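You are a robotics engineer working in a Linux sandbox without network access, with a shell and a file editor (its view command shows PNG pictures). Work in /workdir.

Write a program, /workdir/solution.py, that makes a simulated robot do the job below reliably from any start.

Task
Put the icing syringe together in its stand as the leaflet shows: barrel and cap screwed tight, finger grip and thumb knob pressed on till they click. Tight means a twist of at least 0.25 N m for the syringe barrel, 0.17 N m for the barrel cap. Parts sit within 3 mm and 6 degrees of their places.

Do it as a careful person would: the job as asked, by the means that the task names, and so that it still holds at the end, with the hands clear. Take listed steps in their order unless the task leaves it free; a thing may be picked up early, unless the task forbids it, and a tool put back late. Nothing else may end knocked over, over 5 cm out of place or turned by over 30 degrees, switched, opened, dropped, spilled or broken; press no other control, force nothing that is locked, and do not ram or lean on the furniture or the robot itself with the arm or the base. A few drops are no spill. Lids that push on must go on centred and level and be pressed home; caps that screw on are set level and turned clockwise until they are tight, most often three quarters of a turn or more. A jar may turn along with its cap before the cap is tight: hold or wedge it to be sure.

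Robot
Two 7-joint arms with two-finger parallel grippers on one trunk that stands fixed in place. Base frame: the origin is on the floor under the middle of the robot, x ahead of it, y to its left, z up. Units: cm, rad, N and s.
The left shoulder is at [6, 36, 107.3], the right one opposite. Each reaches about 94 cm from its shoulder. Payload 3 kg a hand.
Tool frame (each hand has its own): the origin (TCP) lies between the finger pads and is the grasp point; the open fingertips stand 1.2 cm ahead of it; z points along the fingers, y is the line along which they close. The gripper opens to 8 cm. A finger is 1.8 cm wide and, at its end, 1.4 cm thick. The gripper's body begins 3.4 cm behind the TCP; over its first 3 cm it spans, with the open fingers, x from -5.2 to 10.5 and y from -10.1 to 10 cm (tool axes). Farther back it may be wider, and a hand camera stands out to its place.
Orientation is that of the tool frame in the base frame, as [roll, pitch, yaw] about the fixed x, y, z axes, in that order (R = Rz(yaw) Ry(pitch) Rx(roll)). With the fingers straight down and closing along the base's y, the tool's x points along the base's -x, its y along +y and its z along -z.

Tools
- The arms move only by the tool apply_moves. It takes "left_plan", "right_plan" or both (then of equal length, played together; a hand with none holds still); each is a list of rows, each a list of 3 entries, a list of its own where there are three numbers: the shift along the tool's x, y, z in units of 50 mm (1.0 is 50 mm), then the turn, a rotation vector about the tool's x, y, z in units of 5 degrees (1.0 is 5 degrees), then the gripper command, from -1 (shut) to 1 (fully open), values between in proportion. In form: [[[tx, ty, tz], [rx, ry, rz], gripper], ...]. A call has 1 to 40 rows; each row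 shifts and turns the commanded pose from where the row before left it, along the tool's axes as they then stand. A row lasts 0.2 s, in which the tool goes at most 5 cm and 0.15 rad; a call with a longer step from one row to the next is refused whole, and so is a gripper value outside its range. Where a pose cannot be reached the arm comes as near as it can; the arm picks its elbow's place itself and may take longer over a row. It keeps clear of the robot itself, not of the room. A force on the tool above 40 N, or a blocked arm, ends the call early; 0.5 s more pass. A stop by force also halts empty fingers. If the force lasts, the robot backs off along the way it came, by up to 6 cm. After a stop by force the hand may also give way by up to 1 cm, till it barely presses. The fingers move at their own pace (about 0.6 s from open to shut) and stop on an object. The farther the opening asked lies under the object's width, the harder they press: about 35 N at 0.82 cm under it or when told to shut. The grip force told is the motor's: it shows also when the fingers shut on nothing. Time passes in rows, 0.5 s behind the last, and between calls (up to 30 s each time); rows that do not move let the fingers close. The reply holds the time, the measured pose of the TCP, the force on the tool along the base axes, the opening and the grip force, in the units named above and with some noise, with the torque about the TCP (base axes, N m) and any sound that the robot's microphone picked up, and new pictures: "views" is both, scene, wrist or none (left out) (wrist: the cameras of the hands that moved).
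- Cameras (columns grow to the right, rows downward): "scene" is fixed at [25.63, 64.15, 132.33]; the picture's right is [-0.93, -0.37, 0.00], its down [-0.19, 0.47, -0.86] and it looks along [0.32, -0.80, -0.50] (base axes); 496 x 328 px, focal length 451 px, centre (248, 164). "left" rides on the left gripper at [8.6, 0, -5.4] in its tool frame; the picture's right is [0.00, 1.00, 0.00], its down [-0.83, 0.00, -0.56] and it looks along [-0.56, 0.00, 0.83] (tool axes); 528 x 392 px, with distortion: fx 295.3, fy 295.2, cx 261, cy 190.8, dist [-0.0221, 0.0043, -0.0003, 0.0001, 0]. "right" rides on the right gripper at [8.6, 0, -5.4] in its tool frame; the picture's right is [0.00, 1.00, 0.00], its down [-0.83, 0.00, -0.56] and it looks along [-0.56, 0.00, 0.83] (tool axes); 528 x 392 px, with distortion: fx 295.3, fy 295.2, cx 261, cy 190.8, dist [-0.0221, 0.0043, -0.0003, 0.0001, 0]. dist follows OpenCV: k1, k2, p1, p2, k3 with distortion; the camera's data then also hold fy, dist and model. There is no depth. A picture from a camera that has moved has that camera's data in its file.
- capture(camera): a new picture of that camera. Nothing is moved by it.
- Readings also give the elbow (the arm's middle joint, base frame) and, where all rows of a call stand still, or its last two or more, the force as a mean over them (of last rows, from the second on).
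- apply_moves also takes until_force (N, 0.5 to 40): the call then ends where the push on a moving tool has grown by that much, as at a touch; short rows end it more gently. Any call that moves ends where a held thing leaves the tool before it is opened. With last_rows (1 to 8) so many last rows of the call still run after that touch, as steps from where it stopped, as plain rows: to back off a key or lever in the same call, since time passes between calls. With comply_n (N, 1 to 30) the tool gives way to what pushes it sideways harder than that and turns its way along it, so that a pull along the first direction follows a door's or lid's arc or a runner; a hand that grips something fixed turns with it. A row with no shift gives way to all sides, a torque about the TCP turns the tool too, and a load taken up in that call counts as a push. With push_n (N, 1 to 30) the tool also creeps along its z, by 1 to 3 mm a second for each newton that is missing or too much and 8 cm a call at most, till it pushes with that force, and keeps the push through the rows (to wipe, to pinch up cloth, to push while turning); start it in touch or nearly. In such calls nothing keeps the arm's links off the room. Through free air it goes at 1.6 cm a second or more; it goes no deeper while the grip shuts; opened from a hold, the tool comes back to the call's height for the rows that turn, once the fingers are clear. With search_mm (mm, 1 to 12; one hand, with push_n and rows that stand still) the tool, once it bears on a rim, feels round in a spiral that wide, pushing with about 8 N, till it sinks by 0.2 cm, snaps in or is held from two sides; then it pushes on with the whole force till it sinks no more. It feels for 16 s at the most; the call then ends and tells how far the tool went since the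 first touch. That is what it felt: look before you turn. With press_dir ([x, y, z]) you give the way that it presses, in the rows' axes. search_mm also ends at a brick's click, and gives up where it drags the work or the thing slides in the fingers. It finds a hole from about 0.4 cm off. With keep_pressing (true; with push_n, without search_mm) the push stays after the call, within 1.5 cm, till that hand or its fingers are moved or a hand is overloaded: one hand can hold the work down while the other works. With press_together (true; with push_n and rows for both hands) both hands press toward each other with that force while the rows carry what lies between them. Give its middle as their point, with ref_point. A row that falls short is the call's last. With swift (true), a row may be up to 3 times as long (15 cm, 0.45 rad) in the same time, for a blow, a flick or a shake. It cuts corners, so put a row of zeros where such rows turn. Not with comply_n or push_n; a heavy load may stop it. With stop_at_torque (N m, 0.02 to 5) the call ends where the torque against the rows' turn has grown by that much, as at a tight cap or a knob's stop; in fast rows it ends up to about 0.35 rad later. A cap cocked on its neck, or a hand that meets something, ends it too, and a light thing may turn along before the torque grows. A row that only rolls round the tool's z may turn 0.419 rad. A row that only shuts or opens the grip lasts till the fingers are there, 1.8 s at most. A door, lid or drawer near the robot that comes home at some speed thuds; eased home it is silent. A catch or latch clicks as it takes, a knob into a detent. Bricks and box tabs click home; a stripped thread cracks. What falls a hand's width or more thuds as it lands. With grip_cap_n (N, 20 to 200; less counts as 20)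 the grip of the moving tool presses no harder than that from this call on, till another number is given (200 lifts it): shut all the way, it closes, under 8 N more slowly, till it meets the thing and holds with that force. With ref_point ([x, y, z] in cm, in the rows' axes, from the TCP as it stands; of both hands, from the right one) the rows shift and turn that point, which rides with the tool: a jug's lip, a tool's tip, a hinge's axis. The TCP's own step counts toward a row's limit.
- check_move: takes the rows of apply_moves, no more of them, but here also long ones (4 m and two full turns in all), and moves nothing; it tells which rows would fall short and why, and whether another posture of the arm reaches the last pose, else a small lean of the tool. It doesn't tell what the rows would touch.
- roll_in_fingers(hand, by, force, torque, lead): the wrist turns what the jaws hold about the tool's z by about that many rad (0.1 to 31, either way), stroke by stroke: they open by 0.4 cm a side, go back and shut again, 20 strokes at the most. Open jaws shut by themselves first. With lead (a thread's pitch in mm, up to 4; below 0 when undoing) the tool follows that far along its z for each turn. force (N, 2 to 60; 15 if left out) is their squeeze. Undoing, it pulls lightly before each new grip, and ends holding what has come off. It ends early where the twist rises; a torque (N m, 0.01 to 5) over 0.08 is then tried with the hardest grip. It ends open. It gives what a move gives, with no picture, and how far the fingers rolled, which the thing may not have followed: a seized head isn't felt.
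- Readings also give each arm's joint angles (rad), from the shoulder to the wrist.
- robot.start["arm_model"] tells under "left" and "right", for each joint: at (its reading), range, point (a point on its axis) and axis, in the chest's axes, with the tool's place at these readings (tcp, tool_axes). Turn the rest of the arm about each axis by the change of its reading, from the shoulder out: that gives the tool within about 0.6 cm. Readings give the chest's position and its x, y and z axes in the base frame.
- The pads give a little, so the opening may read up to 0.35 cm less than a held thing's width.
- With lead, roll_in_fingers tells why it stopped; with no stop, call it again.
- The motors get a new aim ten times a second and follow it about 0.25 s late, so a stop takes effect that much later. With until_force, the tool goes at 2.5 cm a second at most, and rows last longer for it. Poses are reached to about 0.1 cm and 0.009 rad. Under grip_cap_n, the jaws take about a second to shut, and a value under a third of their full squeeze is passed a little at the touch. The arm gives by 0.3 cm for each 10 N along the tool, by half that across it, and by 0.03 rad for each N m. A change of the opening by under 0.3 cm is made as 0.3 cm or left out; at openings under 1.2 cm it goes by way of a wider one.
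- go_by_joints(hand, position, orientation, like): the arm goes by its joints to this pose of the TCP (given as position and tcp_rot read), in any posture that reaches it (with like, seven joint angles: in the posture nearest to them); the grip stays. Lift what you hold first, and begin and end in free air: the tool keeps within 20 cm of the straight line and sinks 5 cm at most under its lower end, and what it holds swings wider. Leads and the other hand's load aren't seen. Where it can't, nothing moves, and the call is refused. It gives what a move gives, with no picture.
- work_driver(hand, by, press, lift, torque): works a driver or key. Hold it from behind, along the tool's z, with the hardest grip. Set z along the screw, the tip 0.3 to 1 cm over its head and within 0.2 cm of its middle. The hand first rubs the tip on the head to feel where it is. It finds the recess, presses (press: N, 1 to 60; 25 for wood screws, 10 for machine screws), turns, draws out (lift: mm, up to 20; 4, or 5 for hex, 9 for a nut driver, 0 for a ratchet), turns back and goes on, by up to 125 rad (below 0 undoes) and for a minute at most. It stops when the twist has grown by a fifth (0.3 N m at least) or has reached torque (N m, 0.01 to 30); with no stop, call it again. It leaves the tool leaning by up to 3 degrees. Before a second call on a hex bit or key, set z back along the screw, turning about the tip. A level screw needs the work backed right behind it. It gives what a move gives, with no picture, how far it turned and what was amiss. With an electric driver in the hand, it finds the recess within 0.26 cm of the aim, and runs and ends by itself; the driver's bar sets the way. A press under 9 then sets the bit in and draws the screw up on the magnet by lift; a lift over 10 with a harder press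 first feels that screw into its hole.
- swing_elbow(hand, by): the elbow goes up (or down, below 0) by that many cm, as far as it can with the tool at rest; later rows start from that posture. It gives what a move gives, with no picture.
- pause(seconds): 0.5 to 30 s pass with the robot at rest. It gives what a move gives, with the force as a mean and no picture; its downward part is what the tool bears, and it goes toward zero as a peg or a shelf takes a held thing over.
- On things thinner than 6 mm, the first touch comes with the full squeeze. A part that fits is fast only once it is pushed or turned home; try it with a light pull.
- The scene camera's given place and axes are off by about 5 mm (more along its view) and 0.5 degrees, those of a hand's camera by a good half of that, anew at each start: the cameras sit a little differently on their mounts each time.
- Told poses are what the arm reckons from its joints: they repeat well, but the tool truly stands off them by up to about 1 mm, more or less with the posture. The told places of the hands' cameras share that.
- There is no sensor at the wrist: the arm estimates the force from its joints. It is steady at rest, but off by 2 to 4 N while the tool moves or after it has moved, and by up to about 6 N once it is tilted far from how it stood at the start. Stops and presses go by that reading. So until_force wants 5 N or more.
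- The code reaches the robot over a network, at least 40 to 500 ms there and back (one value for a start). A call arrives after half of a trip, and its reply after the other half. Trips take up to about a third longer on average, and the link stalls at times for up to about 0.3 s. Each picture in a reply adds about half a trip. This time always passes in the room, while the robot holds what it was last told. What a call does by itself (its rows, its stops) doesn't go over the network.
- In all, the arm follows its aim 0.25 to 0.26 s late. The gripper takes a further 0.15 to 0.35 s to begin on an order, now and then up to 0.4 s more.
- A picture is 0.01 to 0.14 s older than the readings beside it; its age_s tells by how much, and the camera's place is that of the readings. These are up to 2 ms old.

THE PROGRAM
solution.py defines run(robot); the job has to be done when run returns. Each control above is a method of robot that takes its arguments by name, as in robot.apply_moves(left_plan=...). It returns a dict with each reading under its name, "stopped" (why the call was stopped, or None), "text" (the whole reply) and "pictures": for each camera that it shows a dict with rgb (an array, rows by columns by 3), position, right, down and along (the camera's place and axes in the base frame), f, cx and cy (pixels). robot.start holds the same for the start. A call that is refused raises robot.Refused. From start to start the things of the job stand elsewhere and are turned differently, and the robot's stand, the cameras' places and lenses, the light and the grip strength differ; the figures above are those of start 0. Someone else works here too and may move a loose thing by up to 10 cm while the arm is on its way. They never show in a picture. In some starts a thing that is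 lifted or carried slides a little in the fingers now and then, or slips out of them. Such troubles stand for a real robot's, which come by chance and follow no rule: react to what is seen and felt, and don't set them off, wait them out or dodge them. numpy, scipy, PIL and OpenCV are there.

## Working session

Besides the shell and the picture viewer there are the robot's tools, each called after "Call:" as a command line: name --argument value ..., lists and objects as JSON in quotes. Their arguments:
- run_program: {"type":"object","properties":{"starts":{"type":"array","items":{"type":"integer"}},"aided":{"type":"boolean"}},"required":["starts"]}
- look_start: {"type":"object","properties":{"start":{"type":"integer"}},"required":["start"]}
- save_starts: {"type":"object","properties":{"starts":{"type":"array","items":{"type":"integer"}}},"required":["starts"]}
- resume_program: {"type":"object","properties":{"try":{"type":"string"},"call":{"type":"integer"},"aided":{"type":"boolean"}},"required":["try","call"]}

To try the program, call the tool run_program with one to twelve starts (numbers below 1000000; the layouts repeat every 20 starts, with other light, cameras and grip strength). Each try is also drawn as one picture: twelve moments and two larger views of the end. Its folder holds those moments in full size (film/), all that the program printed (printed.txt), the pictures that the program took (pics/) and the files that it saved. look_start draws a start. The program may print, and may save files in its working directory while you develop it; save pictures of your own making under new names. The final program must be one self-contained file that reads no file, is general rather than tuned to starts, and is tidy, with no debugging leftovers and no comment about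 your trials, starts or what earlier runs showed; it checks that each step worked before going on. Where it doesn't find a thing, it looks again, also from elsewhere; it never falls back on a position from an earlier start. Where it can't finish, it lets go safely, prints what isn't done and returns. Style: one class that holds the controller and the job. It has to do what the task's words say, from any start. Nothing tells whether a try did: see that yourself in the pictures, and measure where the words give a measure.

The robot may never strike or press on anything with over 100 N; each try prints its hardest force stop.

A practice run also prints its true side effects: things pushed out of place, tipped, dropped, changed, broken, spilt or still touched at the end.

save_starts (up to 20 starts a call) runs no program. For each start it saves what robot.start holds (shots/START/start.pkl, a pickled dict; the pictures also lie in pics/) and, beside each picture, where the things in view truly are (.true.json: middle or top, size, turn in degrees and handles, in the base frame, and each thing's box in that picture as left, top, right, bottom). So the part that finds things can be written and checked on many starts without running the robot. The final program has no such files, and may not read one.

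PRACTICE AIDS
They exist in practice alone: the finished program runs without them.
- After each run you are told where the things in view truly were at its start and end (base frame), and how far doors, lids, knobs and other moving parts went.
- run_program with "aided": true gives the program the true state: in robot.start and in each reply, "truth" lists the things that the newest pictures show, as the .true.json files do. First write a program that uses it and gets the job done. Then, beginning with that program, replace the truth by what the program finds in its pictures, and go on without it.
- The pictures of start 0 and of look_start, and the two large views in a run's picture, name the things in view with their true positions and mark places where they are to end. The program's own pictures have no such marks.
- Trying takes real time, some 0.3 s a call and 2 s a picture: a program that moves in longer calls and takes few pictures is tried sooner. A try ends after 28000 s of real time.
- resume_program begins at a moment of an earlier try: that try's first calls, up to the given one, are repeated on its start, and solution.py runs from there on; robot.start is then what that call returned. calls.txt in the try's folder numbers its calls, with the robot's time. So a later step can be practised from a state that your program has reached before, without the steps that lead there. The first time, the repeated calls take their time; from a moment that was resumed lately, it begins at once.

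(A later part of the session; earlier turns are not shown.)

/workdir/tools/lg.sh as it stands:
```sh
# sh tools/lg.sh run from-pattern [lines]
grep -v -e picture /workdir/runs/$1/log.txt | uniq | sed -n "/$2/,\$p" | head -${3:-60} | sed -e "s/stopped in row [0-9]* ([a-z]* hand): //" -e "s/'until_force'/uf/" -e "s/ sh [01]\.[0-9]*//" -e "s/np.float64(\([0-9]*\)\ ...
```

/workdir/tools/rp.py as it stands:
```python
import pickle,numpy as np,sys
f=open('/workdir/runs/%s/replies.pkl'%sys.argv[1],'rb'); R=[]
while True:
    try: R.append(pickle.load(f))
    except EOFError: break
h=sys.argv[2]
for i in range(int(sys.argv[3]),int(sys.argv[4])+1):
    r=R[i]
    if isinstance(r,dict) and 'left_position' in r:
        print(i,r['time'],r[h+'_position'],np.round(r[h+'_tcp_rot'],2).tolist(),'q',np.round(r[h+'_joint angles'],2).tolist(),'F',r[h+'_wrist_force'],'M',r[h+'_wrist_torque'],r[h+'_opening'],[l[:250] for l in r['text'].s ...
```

```bash
cd /workdir && sh tools/lg.sh 023_start102 "mount nozzle" 52 | grep -v -e '> mount' -e 'draw_back'; echo; sh tools/lg.sh 023_start114 "mount ring" 16
```

```text
 > pick nozzle t118 cpu32 #75 left
  plan left kind 0 slant 45 op 3.3 cost 4.7 rest None
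  track True nozzle at [58.08 24.86 75.76] tilt 62.9 yaw 127.0 m 0.58 | true [58.1 24.8 75.7] t63 y-52
  #83 t128 {uf: 7} [59.92 26.41 77.54] F [-0.6 -0.6 -0.5] op 3.26 0.0  
  #84 t130 {'grip_cap_n': 25} [59.87 26.39 77.54] F [-0.8 -0.9 -1.4] op 2.0 21.2  
 > insert nozzle t131 cpu32 #85 left
  hold change [0.0 0.0 0.0] [-0.0 0.0 0.0] m0 0.50 max 0.51 nozzle at [55.04 11.68 87.02] tilt 0.3 yaw 134.2 m 1.00 | true [55.2 11.7 86.9] t1 y-33
  track True stand at [55.07 11.51 78.05] tilt 0.1 yaw 89.3 m 0.59 | true [55.1 11.6 77.2] t0 y-91
  #94 t146 {uf: 6} [54.62 11.22 84.35] F [0.9 -1.3 0.5] op 1.98 20.6 touch 
  height_over_seat 1.62 
  !! insert RuntimeError('the nozzle did not go in')
 > insert nozzle t147 cpu33 #95 left
  hold change [0.0 0.0 0.0] [-0.0 0.0 0.0] m0 0.52 max 0.53 nozzle at [55.13 11.56 87.06] tilt 0.3 yaw 149.2 m 1.00 | true [55.2 11.6 86.9] t0 y-19
  track True stand at [55.09 11.52 78.07] tilt 0.1 yaw 89.1 m 0.53 | true [55.1 11.6 77.2] t0 y-91
  #103 t161 {uf: 6} [54.7 11.15 83.18] F [1.2 0.0 2.0] op 1.98 20.8 touch 
  height_over_seat 0.45 
> confirm nozzle t164 cpu34 #105 left
 track True stand at [55.06 11.6 78.48] tilt 0.2 yaw 89.0 m 0.63 | true [55.1 11.6 77.2] t0 y-91
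 is_home True [0.07 -0.0 0.22] nozzle at [55.14 11.59 80.04] tilt 0.1 yaw 143.4 m 0.67 | true [55.1 11.6 79.8] t0 y-19
mounted nozzle ([55.1 11.6 79.8] 0 [77.0 82.7])
 > pick seal t172 cpu34 #111 left
  plan left kind 0 slant 0 op 5.2 cost 1.2 rest None
  track True seal at [53.58 32.41 78.6] tilt 0.0 yaw 1.9 m 0.68 | true [53.6 32.4 78.4] t0 y-96
  #120 t183 {uf: 7} [53.56 32.38 79.68] F [0.0 1.2 1.7] op 5.19 0.1  
  #121 t185 {'grip_cap_n': 20} [53.58 32.45 79.72] F [-0.7 1.9 0.2] op 3.74 5.2  
 > insert seal t186 cpu35 #122 left
  hold change [0.0 0.0 0.0] [0.0 0.0 0.0] m0 0.60 max 0.60 seal at [55.07 11.63 85.5] tilt 0.1 yaw -0.8 m 1.00 | true [55.1 11.6 85.3] t0 y-98
  track True stand at [55.06 11.64 78.52] tilt 0.2 yaw 89.0 m 0.59 | true [55.1 11.6 77.2] t0 y-91
  #130 t197 {uf: 24} [55.21 11.62 82.88] F [-1.2 0.8 1.9] op 3.81 9.8 touch 
  height_over_seat 1.16 
> confirm seal t200 cpu36 #132 left
 track True stand at [55.08 11.63 78.48] tilt 0.1 yaw 89.2 m 0.58 | true [55.1 11.6 77.2] t0 y-91
 is_home True [0.07 -0.04 1.86] seal at [55.15 11.59 82.46] tilt 1.7 yaw 75.5 m 0.71 | true [55.2 11.6 82.3] t1 y-99
 is_home False [0.07 -0.04 1.86] seal at [55.15 11.59 82.46] tilt 1.7 yaw 75.5 m 0.71 | true [55.2 11.6 82.3] t1 y-99
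> press_with_tips seal t206 cpu37 #138 left
 track True stand at [55.07 11.63 78.45] tilt 0.1 yaw 89.1 m 0.55 | true [55.1 11.6 77.2] t0 y-91
 #148 t219 {uf: 8} [55.21 11.6 83.8] F [0.8 1.0 0.0] op 2.31 0.1 touch 
 #149 t220 {uf: 28} [55.15 11.61 83.29] F [-1.3 0.7 2.4] op 2.31 0.0 touch 
 #150 t222 {uf: 34} [55.21 11.64 83.24] F [-3.0 0.8 2.2] op 2.29 0.0 touch 
> confirm seal t224 cpu38 #151 left
 track True stand at [55.1 11.65 78.49] tilt 0.2 yaw 89.0 m 0.59 | true [55.1 11.6 77.2] t0 y-91
 is_home True [0.08 -0.07 1.29] seal at [55.18 11.58 81.89] tilt 2.2 yaw 91.2 m 0.72 | true [55.1 11.5 81.7] t1 y-99
mounted seal ([55.1 11.5 81.7] 1 [81.4 82.1])
 > pick barrel t230 cpu39 #157 left
  plan left kind 1 slant 90 op 5.1 cost 2.4 rest 0
  track True barrel at [56.76 -8.82 76.11] tilt 90.0 yaw -166.2 m 0.49 | true [56.7 -8.9 76.0] t90 y-76
  #165 t251 {uf: 7} [57.17 -10.81 76.49] F [0.9 -0.4 1.4] op 5.1 0.0  

> mount ring t64 cpu29 #48 left
 > pick ring t64 cpu29 #48 left
  plan left kind 0 slant 0 op 6.3 cost 4.1 rest None
  !! travel RuntimeError('there is no clear way for the arm')
> draw_back t89 cpu32 #51 left
> mount ring t92 cpu32 #52 left
 > pick ring t92 cpu32 #52 left
  plan left kind 0 slant 0 op 6.3 cost 3.7 rest None
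  !! travel RuntimeError('there is no clear way for the arm')
> draw_back t96 cpu34 #55 left
> mount ring t98 cpu34 #56 left
 > pick ring t98 cpu34 #56 left
  plan left kind 0 slant 1 op 6.3 cost 4.0 rest None
  !! travel RuntimeError('there is no clear way for the arm')
> draw_back t102 cpu36 #59 left
> mount ring t104 cpu36 #60 left
```

```bash
cd /workdir && sh tools/lg.sh 023_start6 "mount seal" 32 | grep -v -e '> mount' -e 'draw_back'; echo; sh tools/lg.sh 023_start6 "mount plunger" 44 | grep -v -e '> mount' ; sh tools/lg.sh 023_start6 "mount knob" 24
```

```text
 > pick seal t192 cpu41 #131 left
  plan left kind 0 slant 0 op 5.2 cost 3.0 rest None
  track True seal at [54.5 17.13 78.48] tilt 0.0 yaw -0.6 m 0.70 | true [54.5 17.1 78.4] t0 y-90
  #139 t204 {uf: 7} [54.5 17.0 79.66] F [1.1 0.7 0.4] op 5.21 0.0  
  #140 t205 {'grip_cap_n': 20} [54.51 17.05 79.65] F [0.8 2.0 0.3] op 3.5 2.9  
  !! close_on RuntimeError('the fingers did not close on the part')
 > pick seal t209 cpu41 #142 left
  plan left kind 0 slant 0 op 5.2 cost 3.1 rest None
  track True seal at [54.49 17.11 78.45] tilt 0.0 yaw -0.6 m 0.69 | true [54.5 17.1 78.4] t0 y-90
  #151 t220 {uf: 7} [54.52 17.1 79.48] F [0.5 1.3 2.2] op 5.11 0.0  
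  #152 t222 {'grip_cap_n': 20} [54.52 17.1 79.48] F [0.5 1.4 2.3] op 3.86 17.5  
 > insert seal t223 cpu41 #153 left
  hold change [0.0 0.0 0.0] [0.0 0.0 0.0] m0 0.48 max 0.48 seal at [52.4 -4.06 85.52] tilt 0.2 yaw 2.8 m 1.00 | true [52.4 -4.1 85.4] t0 y-90
  track True stand at [52.38 -4.08 78.35] tilt 0.2 yaw 92.6 m 0.55 | true [52.4 -4.1 77.2] t0 y-87
  #161 t232 {uf: 24} [52.42 -4.16 82.92] F [0.1 1.4 1.2] op 3.84 16.4 touch 
  height_over_seat 1.29 
> confirm seal t235 cpu42 #163 left
 track True stand at [52.39 -4.09 78.35] tilt 0.3 yaw 92.7 m 0.52 | true [52.4 -4.1 77.2] t0 y-87
 is_home True [0.02 -0.01 1.21] seal at [52.42 -4.09 81.81] tilt 1.0 yaw 98.0 m 0.61 | true [52.4 -4.1 81.8] t0 y-90
mounted seal ([52.4 -4.1 81.8] 0 [81.5 82.1])
 > pick barrel t240 cpu44 #169 left
  plan left kind 0 slant 90 op 5.1 cost 1.0 rest 0
  search False barrel at [51.01 -20.62 75.93] tilt 90.0 yaw 36.5 m 0.47 | true [51.0 -20.5 76.0] t90 y127
  track True barrel at [51.01 -20.62 75.93] tilt 90.0 yaw 36.5 m 0.47 | true [51.0 -20.5 76.0] t90 y127
  #177 t254 {uf: 7} [48.97 -17.84 76.36] F [-0.6 2.0 1.4] op 5.16 0.0  
  #178 t256 {'grip_cap_n': 32} [48.97 -17.83 76.38] F [-0.8 2.0 1.4] op 3.89 28.5  
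 > set_down 0 t257 cpu46 #179 left
  hold change [0.0 0.0 0.0] [0.0 0.0 0.0] m0 0.35 max 0.37 barrel at [42.51 4.92 81.92] tilt 0.1 yaw -50.4 m 1.00 | true [42.5 4.8 82.0] t1 y-140

 > pick plunger t401 cpu50 #270 left
  plan left kind 0 slant 0 op 2.2 cost 0.9 rest None
  track True plunger at [41.98 -28.49 80.78] tilt 0.0 yaw 5.3 m 0.60 | true [42.0 -28.5 80.7] t0 y122
  #279 t413 {uf: 7} [42.01 -28.47 85.72] F [-1.7 2.4 1.8] op 2.33 0.0  
  #280 t415 {'grip_cap_n': 25} [42.01 -28.48 85.74] F [-1.4 1.6 0.5] op 0.98 27.5  
  #281 t416 {} [41.99 -28.52 88.74] F [1.4 0.2 -0.3] op 0.36 0.0 the held thing left the tool; the commanded pose is now the measured one 
  !! send RuntimeError('the plunger slipped out of the fingers')
> draw_back t416 cpu50 #281 left
 > find plunger t418 cpu50 #282 left
  search True plunger at [41.92 -28.72 80.72] tilt 0.0 yaw -11.3 m 0.62 | true [42.0 -28.7 80.7] t0 y127
 is_home False [-10.52 -24.62 -8.7] plunger at [41.92 -28.72 80.72] tilt 0.0 yaw -11.3 m 0.62 | true [42.0 -28.7 80.7] t0 y127
 > pick plunger t430 cpu52 #291 left
  plan left kind 0 slant 0 op 2.2 cost 1.0 rest None
  track True plunger at [41.96 -28.73 80.69] tilt 0.1 yaw -11.3 m 0.65 | true [42.0 -28.7 80.7] t0 y127
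  #301 t444 {uf: 7} [41.94 -28.74 85.65] F [1.0 1.3 0.7] op 2.21 0.1  
  #302 t446 {'grip_cap_n': 25} [41.94 -28.74 85.65] F [1.0 1.2 0.5] op 0.96 28.2  
 > insert plunger t447 cpu53 #303 left
  hold change [0.0 0.0 0.0] [0.0 0.0 0.0] m0 0.56 max 0.56 plunger at [52.42 -4.17 100.11] tilt 0.1 yaw -74.5 m 1.00 | true [52.4 -4.2 100.2] t0 y63
  track True stand at [52.43 -4.06 82.44] tilt 0.2 yaw 91.0 m 0.61 | true [52.4 -4.1 77.2] t0 y-88
  #312 t463 {uf: 6} [52.44 -4.14 94.33] F [0.6 1.1 0.2] op 0.96 28.6 touch 
  height_over_seat -0.06 
> confirm plunger t466 cpu54 #314 left
 track True stand at [52.4 -4.07 85.06] tilt 0.1 yaw 91.4 m 0.61 | true [52.4 -4.1 77.2] t0 y-88
 is_home True [-0.02 -0.03 -0.04] plunger at [52.38 -4.09 89.38] tilt 0.2 yaw -71.0 m 0.64 | true [52.4 -4.1 89.4] t0 y64
mounted plunger ([52.4 -4.1 89.4] 0 [82.7 96.2])
 > pick cap t472 cpu55 #320 left
  plan left kind 0 slant 0 op 3.2 cost 0.1 rest None
  track True cap at [39.5 -8.92 75.42] tilt 0.0 yaw 0.6 m 0.59 | true [39.5 -9.0 75.4] t0 y-133
  #330 t485 {uf: 7} [39.48 -8.96 77.31] F [0.0 1.5 2.7] op 3.17 0.0  
  #331 t486 {'grip_cap_n': 200} [39.49 -8.96 77.3] F [0.1 1.5 2.7] op 1.87 45.1  
 > insert cap t488 cpu55 #332 left
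  hold change [0.0 0.0 0.0] [0.0 0.0 -0.0] m0 0.47 max 0.47 cap at [52.33 -4.13 100.11] tilt 0.1 yaw 61.1 m 1.00 | true [52.4 -4.1 100.0] t0 y-71
  track True stand at [52.41 -4.07 85.09] tilt 0.1 yaw 91.0 m 0.61 | true [52.4 -4.1 77.2] t0 y-88
  rod_tip [52.4 -4.12] 
  #340 t500 {uf: 6} [52.44 -4.15 93.86] F [0.9 0.8 1.5] op 1.82 44.9 touch 
  height_over_seat 0.9 
> screw_cap t500 cpu56 #340 left
 #341 t501 {'push_n': 7} [52.44 -4.16 93.86] F [-0.8 3.3 6.6] op 1.82 45.0  
 #342 t504 {'push_n': 7} [52.4 -4.16 93.73] F [2.3 3.9 5.9] op 1.82 45.3  
 twist -0.03 {'barrel': 937 'cap': 0}
 #350 t516 {'grip_cap_n': 200} [52.43 -4.11 93.57] F [0.2 2.7 0.9] op 1.87 45.1  
> mount knob t655 cpu60 #442 right
 > pick knob t655 cpu60 #442 right
  plan right kind 0 slant 0 op 4.0 cost 1.4 rest None
  !! travel RuntimeError('there is no clear way for the arm')
> draw_back t659 cpu60 #445 right
> mount knob t661 cpu60 #446 right
 > pick knob t661 cpu60 #446 right
  plan right kind 0 slant 0 op 4.0 cost 1.6 rest None
  !! travel RuntimeError('there is no clear way for the arm')
> draw_back t663 cpu60 #449 right
> mount knob t665 cpu60 #450 right
 > pick knob t665 cpu60 #450 right
  plan right kind 0 slant 0 op 4.0 cost 1.7 rest None
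  track True knob at [68.14 -24.3 74.95] tilt 0.0 yaw 3.8 m 0.79 | true [68.1 -24.4 74.9] t0 y171
  #458 t674 {uf: 7} [68.12 -24.28 75.53] F [1.8 0.9 1.4] op 3.89 0.1  
  #459 t676 {'grip_cap_n': 200} [68.14 -24.28 75.55] F [1.9 1.1 1.5] op 2.69 45.1  
 > insert knob t677 cpu61 #460 right
  hold change [0.0 0.0 0.0] [0.0 0.0 0.0] m0 0.41 max 0.41 knob at [52.23 -4.18 102.59] tilt 0.2 yaw 11.1 m 1.00 | true [52.2 -4.2 102.5] t1 y178
  track True stand at [52.24 -4.21 85.17] tilt 0.1 yaw 85.8 m 0.75 | true [52.3 -4.3 77.2] t0 y-94
  rod_tip [52.24 -4.17] 
  #468 t687 {uf: 6} [52.29 -4.15 96.87] F [0.8 0.2 2.3] op 2.69 45.2 touch 
  height_over_seat 0.17 
  #469 t689 {uf: 28} [52.38 -4.13 96.63] F [1.9 0.6 0.5] op 2.69 45.1 touch ['heard: snap']
> confirm knob t692 cpu62 #471 right
```

```bash
cd /workdir && sh tools/lg.sh 023_start0 "mount cap" 200 | grep -v -e '> mount' -e 'draw_back' -e grip_cap | awk '/push_n/{c++; if(c%2==1) next} {print}' | cut -c1-130 | head -120
```

```text
 > pick cap t380 cpu45 #263 right
  plan right kind 0 slant 0 op 3.2 cost 0.1 rest None
  track True cap at [52.59 -18.26 75.31] tilt 0.0 yaw 12.3 m 0.62 | true [52.6 -18.3 75.4] t0 y94
  #273 t393 {uf: 7} [52.59 -18.23 77.21] F [0.9 0.8 0.1] op 3.18 0.0  
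 > insert cap t396 cpu46 #275 right
  hold change [0.0 0.0 0.0] [0.0 0.0 -0.0] m0 0.45 max 0.45 cap at [62.93 -2.5 100.11] tilt 0.3 yaw 93.7 m 1.00 | true [63.0 -2.6 
  track True stand at [62.89 -2.58 85.14] tilt 0.2 yaw 19.4 m 0.59 | true [62.9 -2.5 77.2] t0 y-100
  rod_tip [62.89 -2.58] 
  #283 t408 {uf: 6} [62.86 -2.57 93.7] F [0.3 1.2 2.5] op 1.88 35.2 touch 
  height_over_seat 0.71 
> screw_cap t408 cpu46 #283 right
 #285 t412 {'push_n': 7} [62.86 -2.54 93.51] F [-1.0 0.1 7.8] op 1.88 35.0  
 twist 0.01 {'barrel': 938 'cap': 0}
 #293 t427 {'push_n': 7} [62.82 -2.47 93.28] F [-0.4 -2.0 4.8] op 1.88 34.9  
 twist -0.01 {'barrel': 938 'cap': 182}
 #301 t442 {'push_n': 7} [62.85 -2.43 92.98] F [-0.3 -0.2 6.1] op 1.88 35.0  
 twist 0.01 {'barrel': 938 'cap': 434}
 #309 t456 {'push_n': 7} [62.86 -2.44 93.01] F [-0.1 -0.1 7.3] op 1.91 34.7  
 twist 0.02 {'barrel': 938 'cap': 688}
 #317 t468 {'push_n': 7} [62.86 -2.44 93.03] F [0.2 -1.6 7.2] op 1.91 35.2  
 twist 0.03 {'barrel': 938 'cap': 924}
 track True stand at [62.91 -2.54 85.29] tilt 0.1 yaw 19.0 m 0.57 | true [62.9 -2.5 77.2] t0 y-100
 #331 t488 {uf: 7} [62.97 -2.81 90.72] F [0.0 -3.2 1.6] op 6.19 0.0  
 #336 t494 {'push_n': 12} [62.76 -2.84 90.66] F [-1.2 -3.0 11.0] op 4.86 23.6  
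 twist -0.01 {'barrel': 938 'cap': 964}
 #344 t506 {'push_n': 12} [62.83 -2.72 90.63] F [-1.8 -3.2 12.2] op 4.92 20.8  
 twist 0.03 {'barrel': 938 'cap': 979}
 #352 t517 {'push_n': 12} [62.8 -2.79 90.71] F [0.5 -3.1 10.7] op 4.86 21.7  
 twist -0.11 {'barrel': 938 'cap': 994}
 #360 t529 {'push_n': 12} [62.82 -2.79 90.63] F [-1.4 -2.3 9.2] op 4.94 21.2  
 twist 0.02 {'barrel': 938 'cap': 1009}
 #369 t542 {'push_n': 12} [62.86 -2.81 90.61] F [-1.1 -3.4 11.0] op 4.84 20.8  
 twist 0.0 {'barrel': 938 'cap': 1024}
 #377 t553 {'push_n': 12} [62.87 -2.8 90.61] F [-1.5 -2.2 9.8] op 4.94 22.7  
 twist 0.1 {'barrel': 938 'cap': 1039}
 #385 t565 {'push_n': 12} [62.8 -2.76 90.63] F [-1.7 -3.2 14.3] op 4.84 20.6  
 twist -0.03 {'barrel': 938 'cap': 1054}
 #393 t577 {'push_n': 12} [62.81 -2.79 90.56] F [-1.3 -4.4 9.1] op 4.94 20.7  
 twist 0.02 {'barrel': 938 'cap': 1069}
 #401 t589 {'push_n': 12} [62.83 -2.77 90.66] F [-0.9 -2.1 12.2] op 4.84 21.1  
 twist 0.12 {'barrel': 938 'cap': 1084}
 #409 t601 {'push_n': 12} [62.84 -2.8 90.61] F [-4.1 -2.6 13.5] op 4.94 21.1  
 twist 0.08 {'barrel': 938 'cap': 1099}
 #417 t613 {'push_n': 12} [62.77 -2.79 90.69] F [0.0 -2.5 12.6] op 4.84 21.5  
 twist -0.06 {'barrel': 938 'cap': 1114}
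 #425 t624 {'push_n': 12} [62.79 -2.81 90.62] F [-0.7 -2.4 10.2] op 4.94 21.3  
 twist -0.05 {'barrel': 938 'cap': 1129}
 #433 t636 {'push_n': 12} [62.81 -2.78 90.63] F [-2.1 -2.0 10.6] op 4.83 21.4  
 twist -0.03 {'barrel': 938 'cap': 1144}
 #441 t648 {'push_n': 12} [62.85 -2.75 90.69] F [-2.4 -3.7 10.7] op 4.94 20.6  
 twist 0.15 {'barrel': 938 'cap': 1159}
 #450 t660 {'push_n': 12} [62.84 -2.72 90.65] F [-2.8 -3.6 12.1] op 4.83 20.7  
 twist 0.0 {'barrel': 938 'cap': 1174}
 #459 t673 {'push_n': 12} [62.84 -2.8 90.64] F [-1.7 -4.2 11.3] op 4.94 21.6  
 twist 0.05 {'barrel': 938 'cap': 1189}
 #467 t685 {'push_n': 12} [62.84 -2.79 90.69] F [-1.6 -3.1 10.4] op 4.83 20.4  
 twist 0.07 {'barrel': 938 'cap': 1204}
 #475 t697 {'push_n': 12} [62.77 -2.79 90.62] F [-1.2 -1.5 10.3] op 4.94 21.1  
 twist 0.02 {'barrel': 938 'cap': 1219}
 #483 t708 {'push_n': 12} [62.9 -2.73 90.66] F [-2.6 -2.9 12.2] op 4.83 20.7  
 twist 0.04 {'barrel': 938 'cap': 1234}
 #492 t723 {'push_n': 12} [62.8 -2.8 90.63] F [-0.7 -2.3 10.3] op 4.94 20.7  
 twist -0.03 {'barrel': 938 'cap': 1249}
 #500 t735 {'push_n': 12} [62.86 -2.75 90.64] F [-1.1 -3.2 13.3] op 4.83 20.8  
 twist 0.0 {'barrel': 938 'cap': 1264}
 #508 t746 {'push_n': 12} [62.8 -2.74 90.63] F [-1.9 -3.2 11.2] op 4.94 20.4  
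 twist 0.0 {'barrel': 938 'cap': 1279}
 #517 t758 {'push_n': 12} [62.87 -2.78 90.63] F [-3.5 -4.7 11.0] op 4.83 23.3  
 twist 0.0 {'barrel': 938 'cap': 1294}
 !! screw_cap RuntimeError('the cap does not get tight')
> screw_cap t765 cpu48 #521 right
 > reach_over cap t765 cpu48 #521 right
  track True stand at [62.94 -2.61 85.19] tilt 0.1 yaw 19.9 m 0.61 | true [62.9 -2.5 77.2] t0 y-100
  #529 t776 {uf: 7} [62.94 -2.63 93.84] F [0.9 0.4 1.6] op 3.1 0.2  
 #534 t786 {'push_n': 7} [62.98 -2.6 93.35] F [-0.9 -0.1 4.2] op 1.84 35.0  
 twist 0.11 {'barrel': 938 'cap': 0}
 #542 t801 {'push_n': 7} [63.02 -2.6 93.1] F [-1.8 -0.7 7.7] op 1.86 35.0  
 twist 0.11 {'barrel': 938 'cap': 260}
 #550 t815 {'push_n': 7} [62.93 -2.58 93.09] F [-0.3 -0.9 7.9] op 1.86 34.6  
 twist 0.07 {'barrel': 938 'cap': 513}
 #558 t828 {'push_n': 7} [62.95 -2.63 92.81] F [0.6 0.8 6.4] op 1.88 35.2  
 twist 0.24 {'barrel': 938 'cap': 766}
 #566 t840 {'push_n': 7} [62.87 -2.49 92.81] F [0.3 1.4 7.0] op 1.88 35.3  
 twist 0.11 {'barrel': 938 'cap': 929}
 track True stand at [62.96 -2.54 85.14] tilt 0.2 yaw 18.8 m 0.64 | true [62.9 -2.5 77.2] t0 y-100
 #581 t859 {uf: 7} [63.08 -2.8 90.64] F [1.2 -2.1 1.4] op 6.18 0.1  
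 #587 t867 {'push_n': 12} [62.93 -2.79 90.45] F [-1.8 -4.7 8.2] op 4.88 19.8  
 twist 0.5 {'barrel': 938 'cap': 969}
 #595 t879 {'push_n': 12} [62.92 -2.77 90.51] F [-1.6 -3.8 8.7] op 4.84 21.2  
 twist 0.36 {'barrel': 938 'cap': 984}
> confirm cap t885 cpu49 #599 right
 track True stand at [62.88 -2.45 85.08] tilt 0.2 yaw 15.9 m 0.58 | true [62.9 -2.4 77.2] t0 y-103
 is_home True [-0.02 -0.0 -0.06] cap at [62.88 -2.45 91.02] tilt 0.3 yaw 92.2 m 0.57 | true [62.9 -2.4 91.1] t0 y-11
mounted cap ([62.9 -2.4 91.1] 0 [89.7 92.5])
 > pick grip t892 cpu50 #605 right
  plan right kind 0 slant 0 op 4.2 cost 0.3 rest None
  track True grip at [49.87 -8.56 75.24] tilt 0.0 yaw 20.1 m 0.74 | true [49.9 -8.6 75.3] t0 y-160
  #613 t901 {uf: 7} [49.88 -8.55 75.68] F [-1.0 1.8 1.7] op 4.24 0.0  
 > insert grip t904 cpu50 #615 right
  hold change [0.0 0.0 0.0] [0.0 0.0 0.0] m0 0.45 max 0.46 grip at [62.81 -2.53 99.9] tilt 0.2 yaw 75.7 m 1.00 | true [62.9 -2.6 1
  track True stand at [62.87 -2.47 85.07] tilt 0.2 yaw 16.2 m 0.58 | true [62.9 -2.4 77.2] t0 y-103
  #623 t915 {uf: 6} [62.84 -2.42 93.96] F [-0.1 0.9 0.7] op 2.9 34.8 touch 
  height_over_seat 0.91 
  !! insert RuntimeError('the grip did not go in')
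 > insert grip t916 cpu51 #624 right
  hold change [0.0 0.0 0.0] [0.0 0.0 0.0] m0 0.41 max 0.41 grip at [62.84 -2.37 100.12] tilt 0.5 yaw 76.6 m 1.00 | true [62.9 -2.5
  track True stand at [62.87 -2.48 85.03] tilt 0.1 yaw 16.1 m 0.59 | true [62.9 -2.4 77.2] t0 y-103
  #633 t929 {uf: 6} [62.88 -2.39 93.93] F [0.1 -1.0 1.1] op 2.9 34.7 touch 
  height_over_seat 0.88 
  height_over_seat 0.05 
  #635 t948 {uf: 6} [63.13 -2.46 93.13] F [-0.5 0.7 2.8] op 2.9 35.1 touch 
  height_over_seat 0.08 
  #636 t950 {uf: 28} [63.17 -2.36 92.86] F [-1.4 0.7 4.5] op 2.91 35.0 touch ['heard: snap']
> confirm grip t952 cpu52 #638 right
 track True stand at [62.92 -2.43 85.08] tilt 0.2 yaw 15.8 m 0.65 | true [62.9 -2.4 77.2] t0 y-103
 is_home True [-0.03 -0.01 0.03] grip at [62.9 -2.43 92.64] tilt 0.3 yaw 75.6 m 0.77 | true [62.9 -2.4 92.7] t0 y-104
mounted grip ([62.9 -2.4 92.7] 0 [91.3 94.0])
 > pick knob t957 cpu53 #644 right
  plan right kind 0 slant 0 op 4.0 cost 0.0 rest None
  track True knob at [52.89 -25.0 74.86] tilt 0.0 yaw 0.4 m 0.69 | true [52.9 -25.0 74.9] t0 y-157
```

```bash
cd /workdir && python - <<'EOF'
import pickle,numpy as np
def load(run):
    f=open('runs/%s/replies.pkl'%run,'rb'); R=[]
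    while True:
        try: R.append(pickle.load(f))
        except EOFError: break
    return R
R=load('023_start0')
for i,r in enumerate(R):
    if isinstance(r,dict) and i>270 and i<610:
        for t in r.get('truth') or []:
            if t['name'] in('barrel cap','syringe barrel') : print(i,r['time'],t['name'],t['centre'],t['tilt'],t['yaw'],t['foot_top_z'])
EOF
grep -e push_n -e grip_cap runs/023_start0/log.txt | awk '{n=substr($1,2)+0; if((n>283&&n<320)||(n>529&&n<570))print}' | cut -c1-110
```

```text
271 390.1 syringe barrel [62.9, -2.5, 85.9] 0 97.0 [80.9, 90.9]
271 390.1 barrel cap [52.6, -18.3, 75.4] 0 94.0 [74.0, 76.8]
272 391.1 syringe barrel [62.9, -2.5, 85.9] 0 97.0 [80.9, 90.9]
272 391.1 barrel cap [52.6, -18.3, 75.4] 0 94.0 [74.0, 76.8]
273 393.2 syringe barrel [62.9, -2.5, 85.9] 0 97.0 [80.9, 90.9]
273 393.2 barrel cap [52.6, -18.3, 75.4] 0 94.0 [74.0, 76.8]
274 394.4 syringe barrel [62.9, -2.5, 85.9] 0 97.0 [80.9, 90.9]
274 394.4 barrel cap [52.6, -18.3, 75.4] 0 93.0 [74.0, 76.8]
275 395.6 syringe barrel [62.9, -2.5, 85.9] 0 97.0 [80.9, 90.9]
275 395.6 barrel cap [52.6, -18.3, 78.4] 0 93.0 [77.0, 79.8]
 #284 t409 {'push_n': 7} [62.89, -2.55, 93.69] F [-0.8, 1.5, 6.2] op 1.88 34.9  
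 #285 t412 {'push_n': 7} [62.86, -2.54, 93.51] F [-1.0, 0.1, 7.8] op 1.88 35.0  
 #291 t421 {'grip_cap_n': 200} [62.89, -2.51, 93.51] F [0.2, 0.6, 0.5] op 1.89 35.2  
 #292 t423 {'push_n': 7} [62.87, -2.48, 93.51] F [0.6, 0.5, 6.4] op 1.89 35.1  
 #293 t427 {'push_n': 7} [62.82, -2.47, 93.28] F [-0.4, -2.0, 4.8] op 1.88 34.9  
 #299 t436 {'grip_cap_n': 200} [62.78, -2.49, 93.22] F [0.8, 0.0, 0.2] op 1.88 35.2  
 #300 t438 {'push_n': 7} [62.83, -2.48, 93.22] F [-0.7, -1.1, 6.0] op 1.88 35.1  
 #301 t442 {'push_n': 7} [62.85, -2.43, 92.98] F [-0.3, -0.2, 6.1] op 1.88 35.0  
 #307 t451 {'grip_cap_n': 200} [62.85, -2.43, 93.21] F [0.7, -1.3, 10.8] op 1.91 34.8  
 #308 t453 {'push_n': 7} [62.83, -2.43, 93.21] F [1.2, -1.0, 6.9] op 1.91 35.2  
 #309 t456 {'push_n': 7} [62.86, -2.44, 93.01] F [-0.1, -0.1, 7.3] op 1.91 34.7  
 #315 t464 {'grip_cap_n': 200} [62.88, -2.49, 93.06] F [-0.4, 0.0, 9.9] op 1.91 34.9  
 #316 t466 {'push_n': 7} [62.88, -2.47, 93.06] F [0.0, -0.2, 6.5] op 1.91 34.9  
 #317 t468 {'push_n': 7} [62.86, -2.44, 93.03] F [0.2, -1.6, 7.2] op 1.91 35.2  
 #532 t781 {'grip_cap_n': 200} [62.98, -2.62, 93.76] F [-0.4, 0.4, 1.6] op 1.86 35.4  
 #533 t782 {'push_n': 7} [62.97, -2.53, 93.75] F [-1.3, 0.5, 7.2] op 1.86 34.9  
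 #534 t786 {'push_n': 7} [62.98, -2.6, 93.35] F [-0.9, -0.1, 4.2] op 1.84 35.0  
 #540 t795 {'grip_cap_n': 200} [62.92, -2.61, 93.47] F [0.1, 1.1, -0.7] op 1.86 34.9  
 #541 t797 {'push_n': 7} [62.93, -2.54, 93.47] F [-1.0, 1.6, 6.6] op 1.86 35.0  
 #542 t801 {'push_n': 7} [63.02, -2.6, 93.1] F [-1.8, -0.7, 7.7] op 1.86 35.0  
 #548 t810 {'grip_cap_n': 200} [62.94, -2.61, 93.11] F [2.3, -0.6, 1.3] op 1.89 34.8  
 #549 t811 {'push_n': 7} [62.97, -2.53, 93.1] F [1.4, -0.8, 6.8] op 1.89 35.5  
 #550 t815 {'push_n': 7} [62.93, -2.58, 93.09] F [-0.3, -0.9, 7.9] op 1.86 34.6  
 #556 t824 {'grip_cap_n': 200} [62.94, -2.65, 93.0] F [1.8, 0.3, -0.1] op 1.91 34.4  
 #557 t825 {'push_n': 7} [62.96, -2.63, 93.0] F [-0.1, -0.9, 7.4] op 1.91 35.1  
 #558 t828 {'push_n': 7} [62.95, -2.63, 92.81] F [0.6, 0.8, 6.4] op 1.88 35.2  
 #564 t836 {'grip_cap_n': 200} [62.93, -2.56, 92.82] F [-0.4, 1.6, 4.5] op 1.91 34.6  
 #565 t837 {'push_n': 7} [62.89, -2.57, 92.82] F [-0.1, 1.9, 5.8] op 1.91 35.1  
 #566 t840 {'push_n': 7} [62.87, -2.49, 92.81] F [0.3, 1.4, 7.0] op 1.88 35.3  Traceback (most recent call last):
  File "<stdin>", line 12, in <module>
KeyError: 'time'
```

```bash
cd /workdir && for s in 102 107 109 6 0; do echo == $s; grep -e 'twist' -e '> screw' -e 'height_over' runs/023_start$s/log.txt | uniq | awk '/screw/{printf "\n%s %s: ",$2,h} /twist/{printf "%s ",$2} /height_over/{h=$2}'; echo; done; python tools/rp.py 023_start0 right 284 318 t | cut -c1-260 | grep -v "joints allow" | head
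```

```text
== 102

screw_barrel 1.3: 0.04 0.13 0.04 0.04 0.04 0.7 0.49 
screw_cap 0.99: 0.01 0.01 0.03 0.06 0.21 0.38 0.39 
== 107

screw_barrel 1.26: 0.02 0.0 0.02 0.09 0.1 0.14 0.59 0.34 
screw_cap 0.74: 0.0 0.02 0.04 0.2 0.24 0.52 0.43 
== 109

screw_barrel 1.24: 0.02 0.05 0.07 0.1 -0.01 0.2 0.57 0.24 0.63 
screw_cap 0.91: 0.02 0.05 0.02 0.13 0.21 0.02 0.05 0.0 0.03 0.07 0.03 0.13 0.21 0.06 0.19 0.25 0.16 0.26 
== 6

screw_barrel 1.23: 0.07 0.07 0.01 -0.02 0.07 0.52 0.43 
screw_cap 0.9: -0.03 0.0 0.03 0.14 0.23 0.34 0.51 
== 0

screw_barrel 0.67: 0.13 -0.02 0.16 -0.01 0.09 0.48 0.63 
screw_cap 0.71: 0.01 -0.01 0.01 0.02 0.03 -0.01 0.03 -0.11 0.02 0.0 0.1 -0.03 0.02 0.12 0.08 -0.06 -0.05 -0.03 0.15 0.0 0.05 0.07 0.02 0.04 -0.03 0.0 0.0 0.0 
screw_cap 0.71: 0.11 0.11 0.07 0.24 0.11 0.5 0.36 
286 413.6 [62.86, -2.54, 93.51] [3.14, 0.0, 2.2] q [0.58, 0.48, -0.05, 1.76, 0.03, 0.9, 1.45] F [-1.1, -0.1, 7.7] M [-0.21, 0.36, 0.09] 1.88 []
288 416.2 [62.85, -2.55, 93.51] [3.14, 0.0, 2.2] q [0.58, 0.48, -0.05, 1.76, 0.03, 0.9, 1.45] F [1.0, 0.7, 1.0] M [-0.15, 0.23, 0.08] 3.17 []
294 428.2 [62.82, -2.47, 93.28] [3.14, -0.0, 2.31] q [0.56, 0.48, -0.04, 1.76, 0.02, 0.9, 1.35] F [-0.5, -0.8, 4.8] M [0.11, 0.34, 0.17] 1.88 []
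296 430.9 [62.79, -2.45, 93.28] [3.14, 0.0, 2.31] q [0.56, 0.48, -0.04, 1.76, 0.02, 0.9, 1.35] F [1.0, -0.9, -0.3] M [0.17, 0.26, 0.18] 3.18 []
302 443.0 [62.85, -2.43, 92.98] [3.14, -0.0, 2.31] q [0.56, 0.49, -0.04, 1.76, 0.03, 0.89, 1.35] F [-0.3, -0.1, 6.0] M [-0.07, 0.13, 0.08] 1.88 []
304 445.8 [62.84, -2.43, 92.99] [3.14, -0.0, 2.31] q [0.57, 0.49, -0.04, 1.76, 0.03, 0.89, 1.35] F [0.7, 1.4, 0.6] M [0.01, 0.08, 0.07] 3.18 []
310 457.5 [62.87, -2.44, 93.01] [-3.14, -0.0, 2.29] q [0.57, 0.49, -0.04, 1.76, 0.03, 0.9, 1.37] F [0.0, 0.1, 7.4] M [-0.25, 0.32, 0.14] 1.91 []
312 460.3 [62.85, -2.45, 93.02] [3.14, -0.0, 2.29] q [0.57, 0.49, -0.04, 1.76, 0.03, 0.9, 1.37] F [2.1, 1.0, 0.0] M [-0.11, 0.25, 0.12] 3.21 []
318 469.3 [62.86, -2.44, 93.03] [-3.14, 0.0, -2.86] q [0.4, 0.49, 0.14, 1.76, -0.09, 0.9, 0.31] F [0.4, -1.5, 6.8] M [-0.15, 0.13, 0.14] 1.91 []
```

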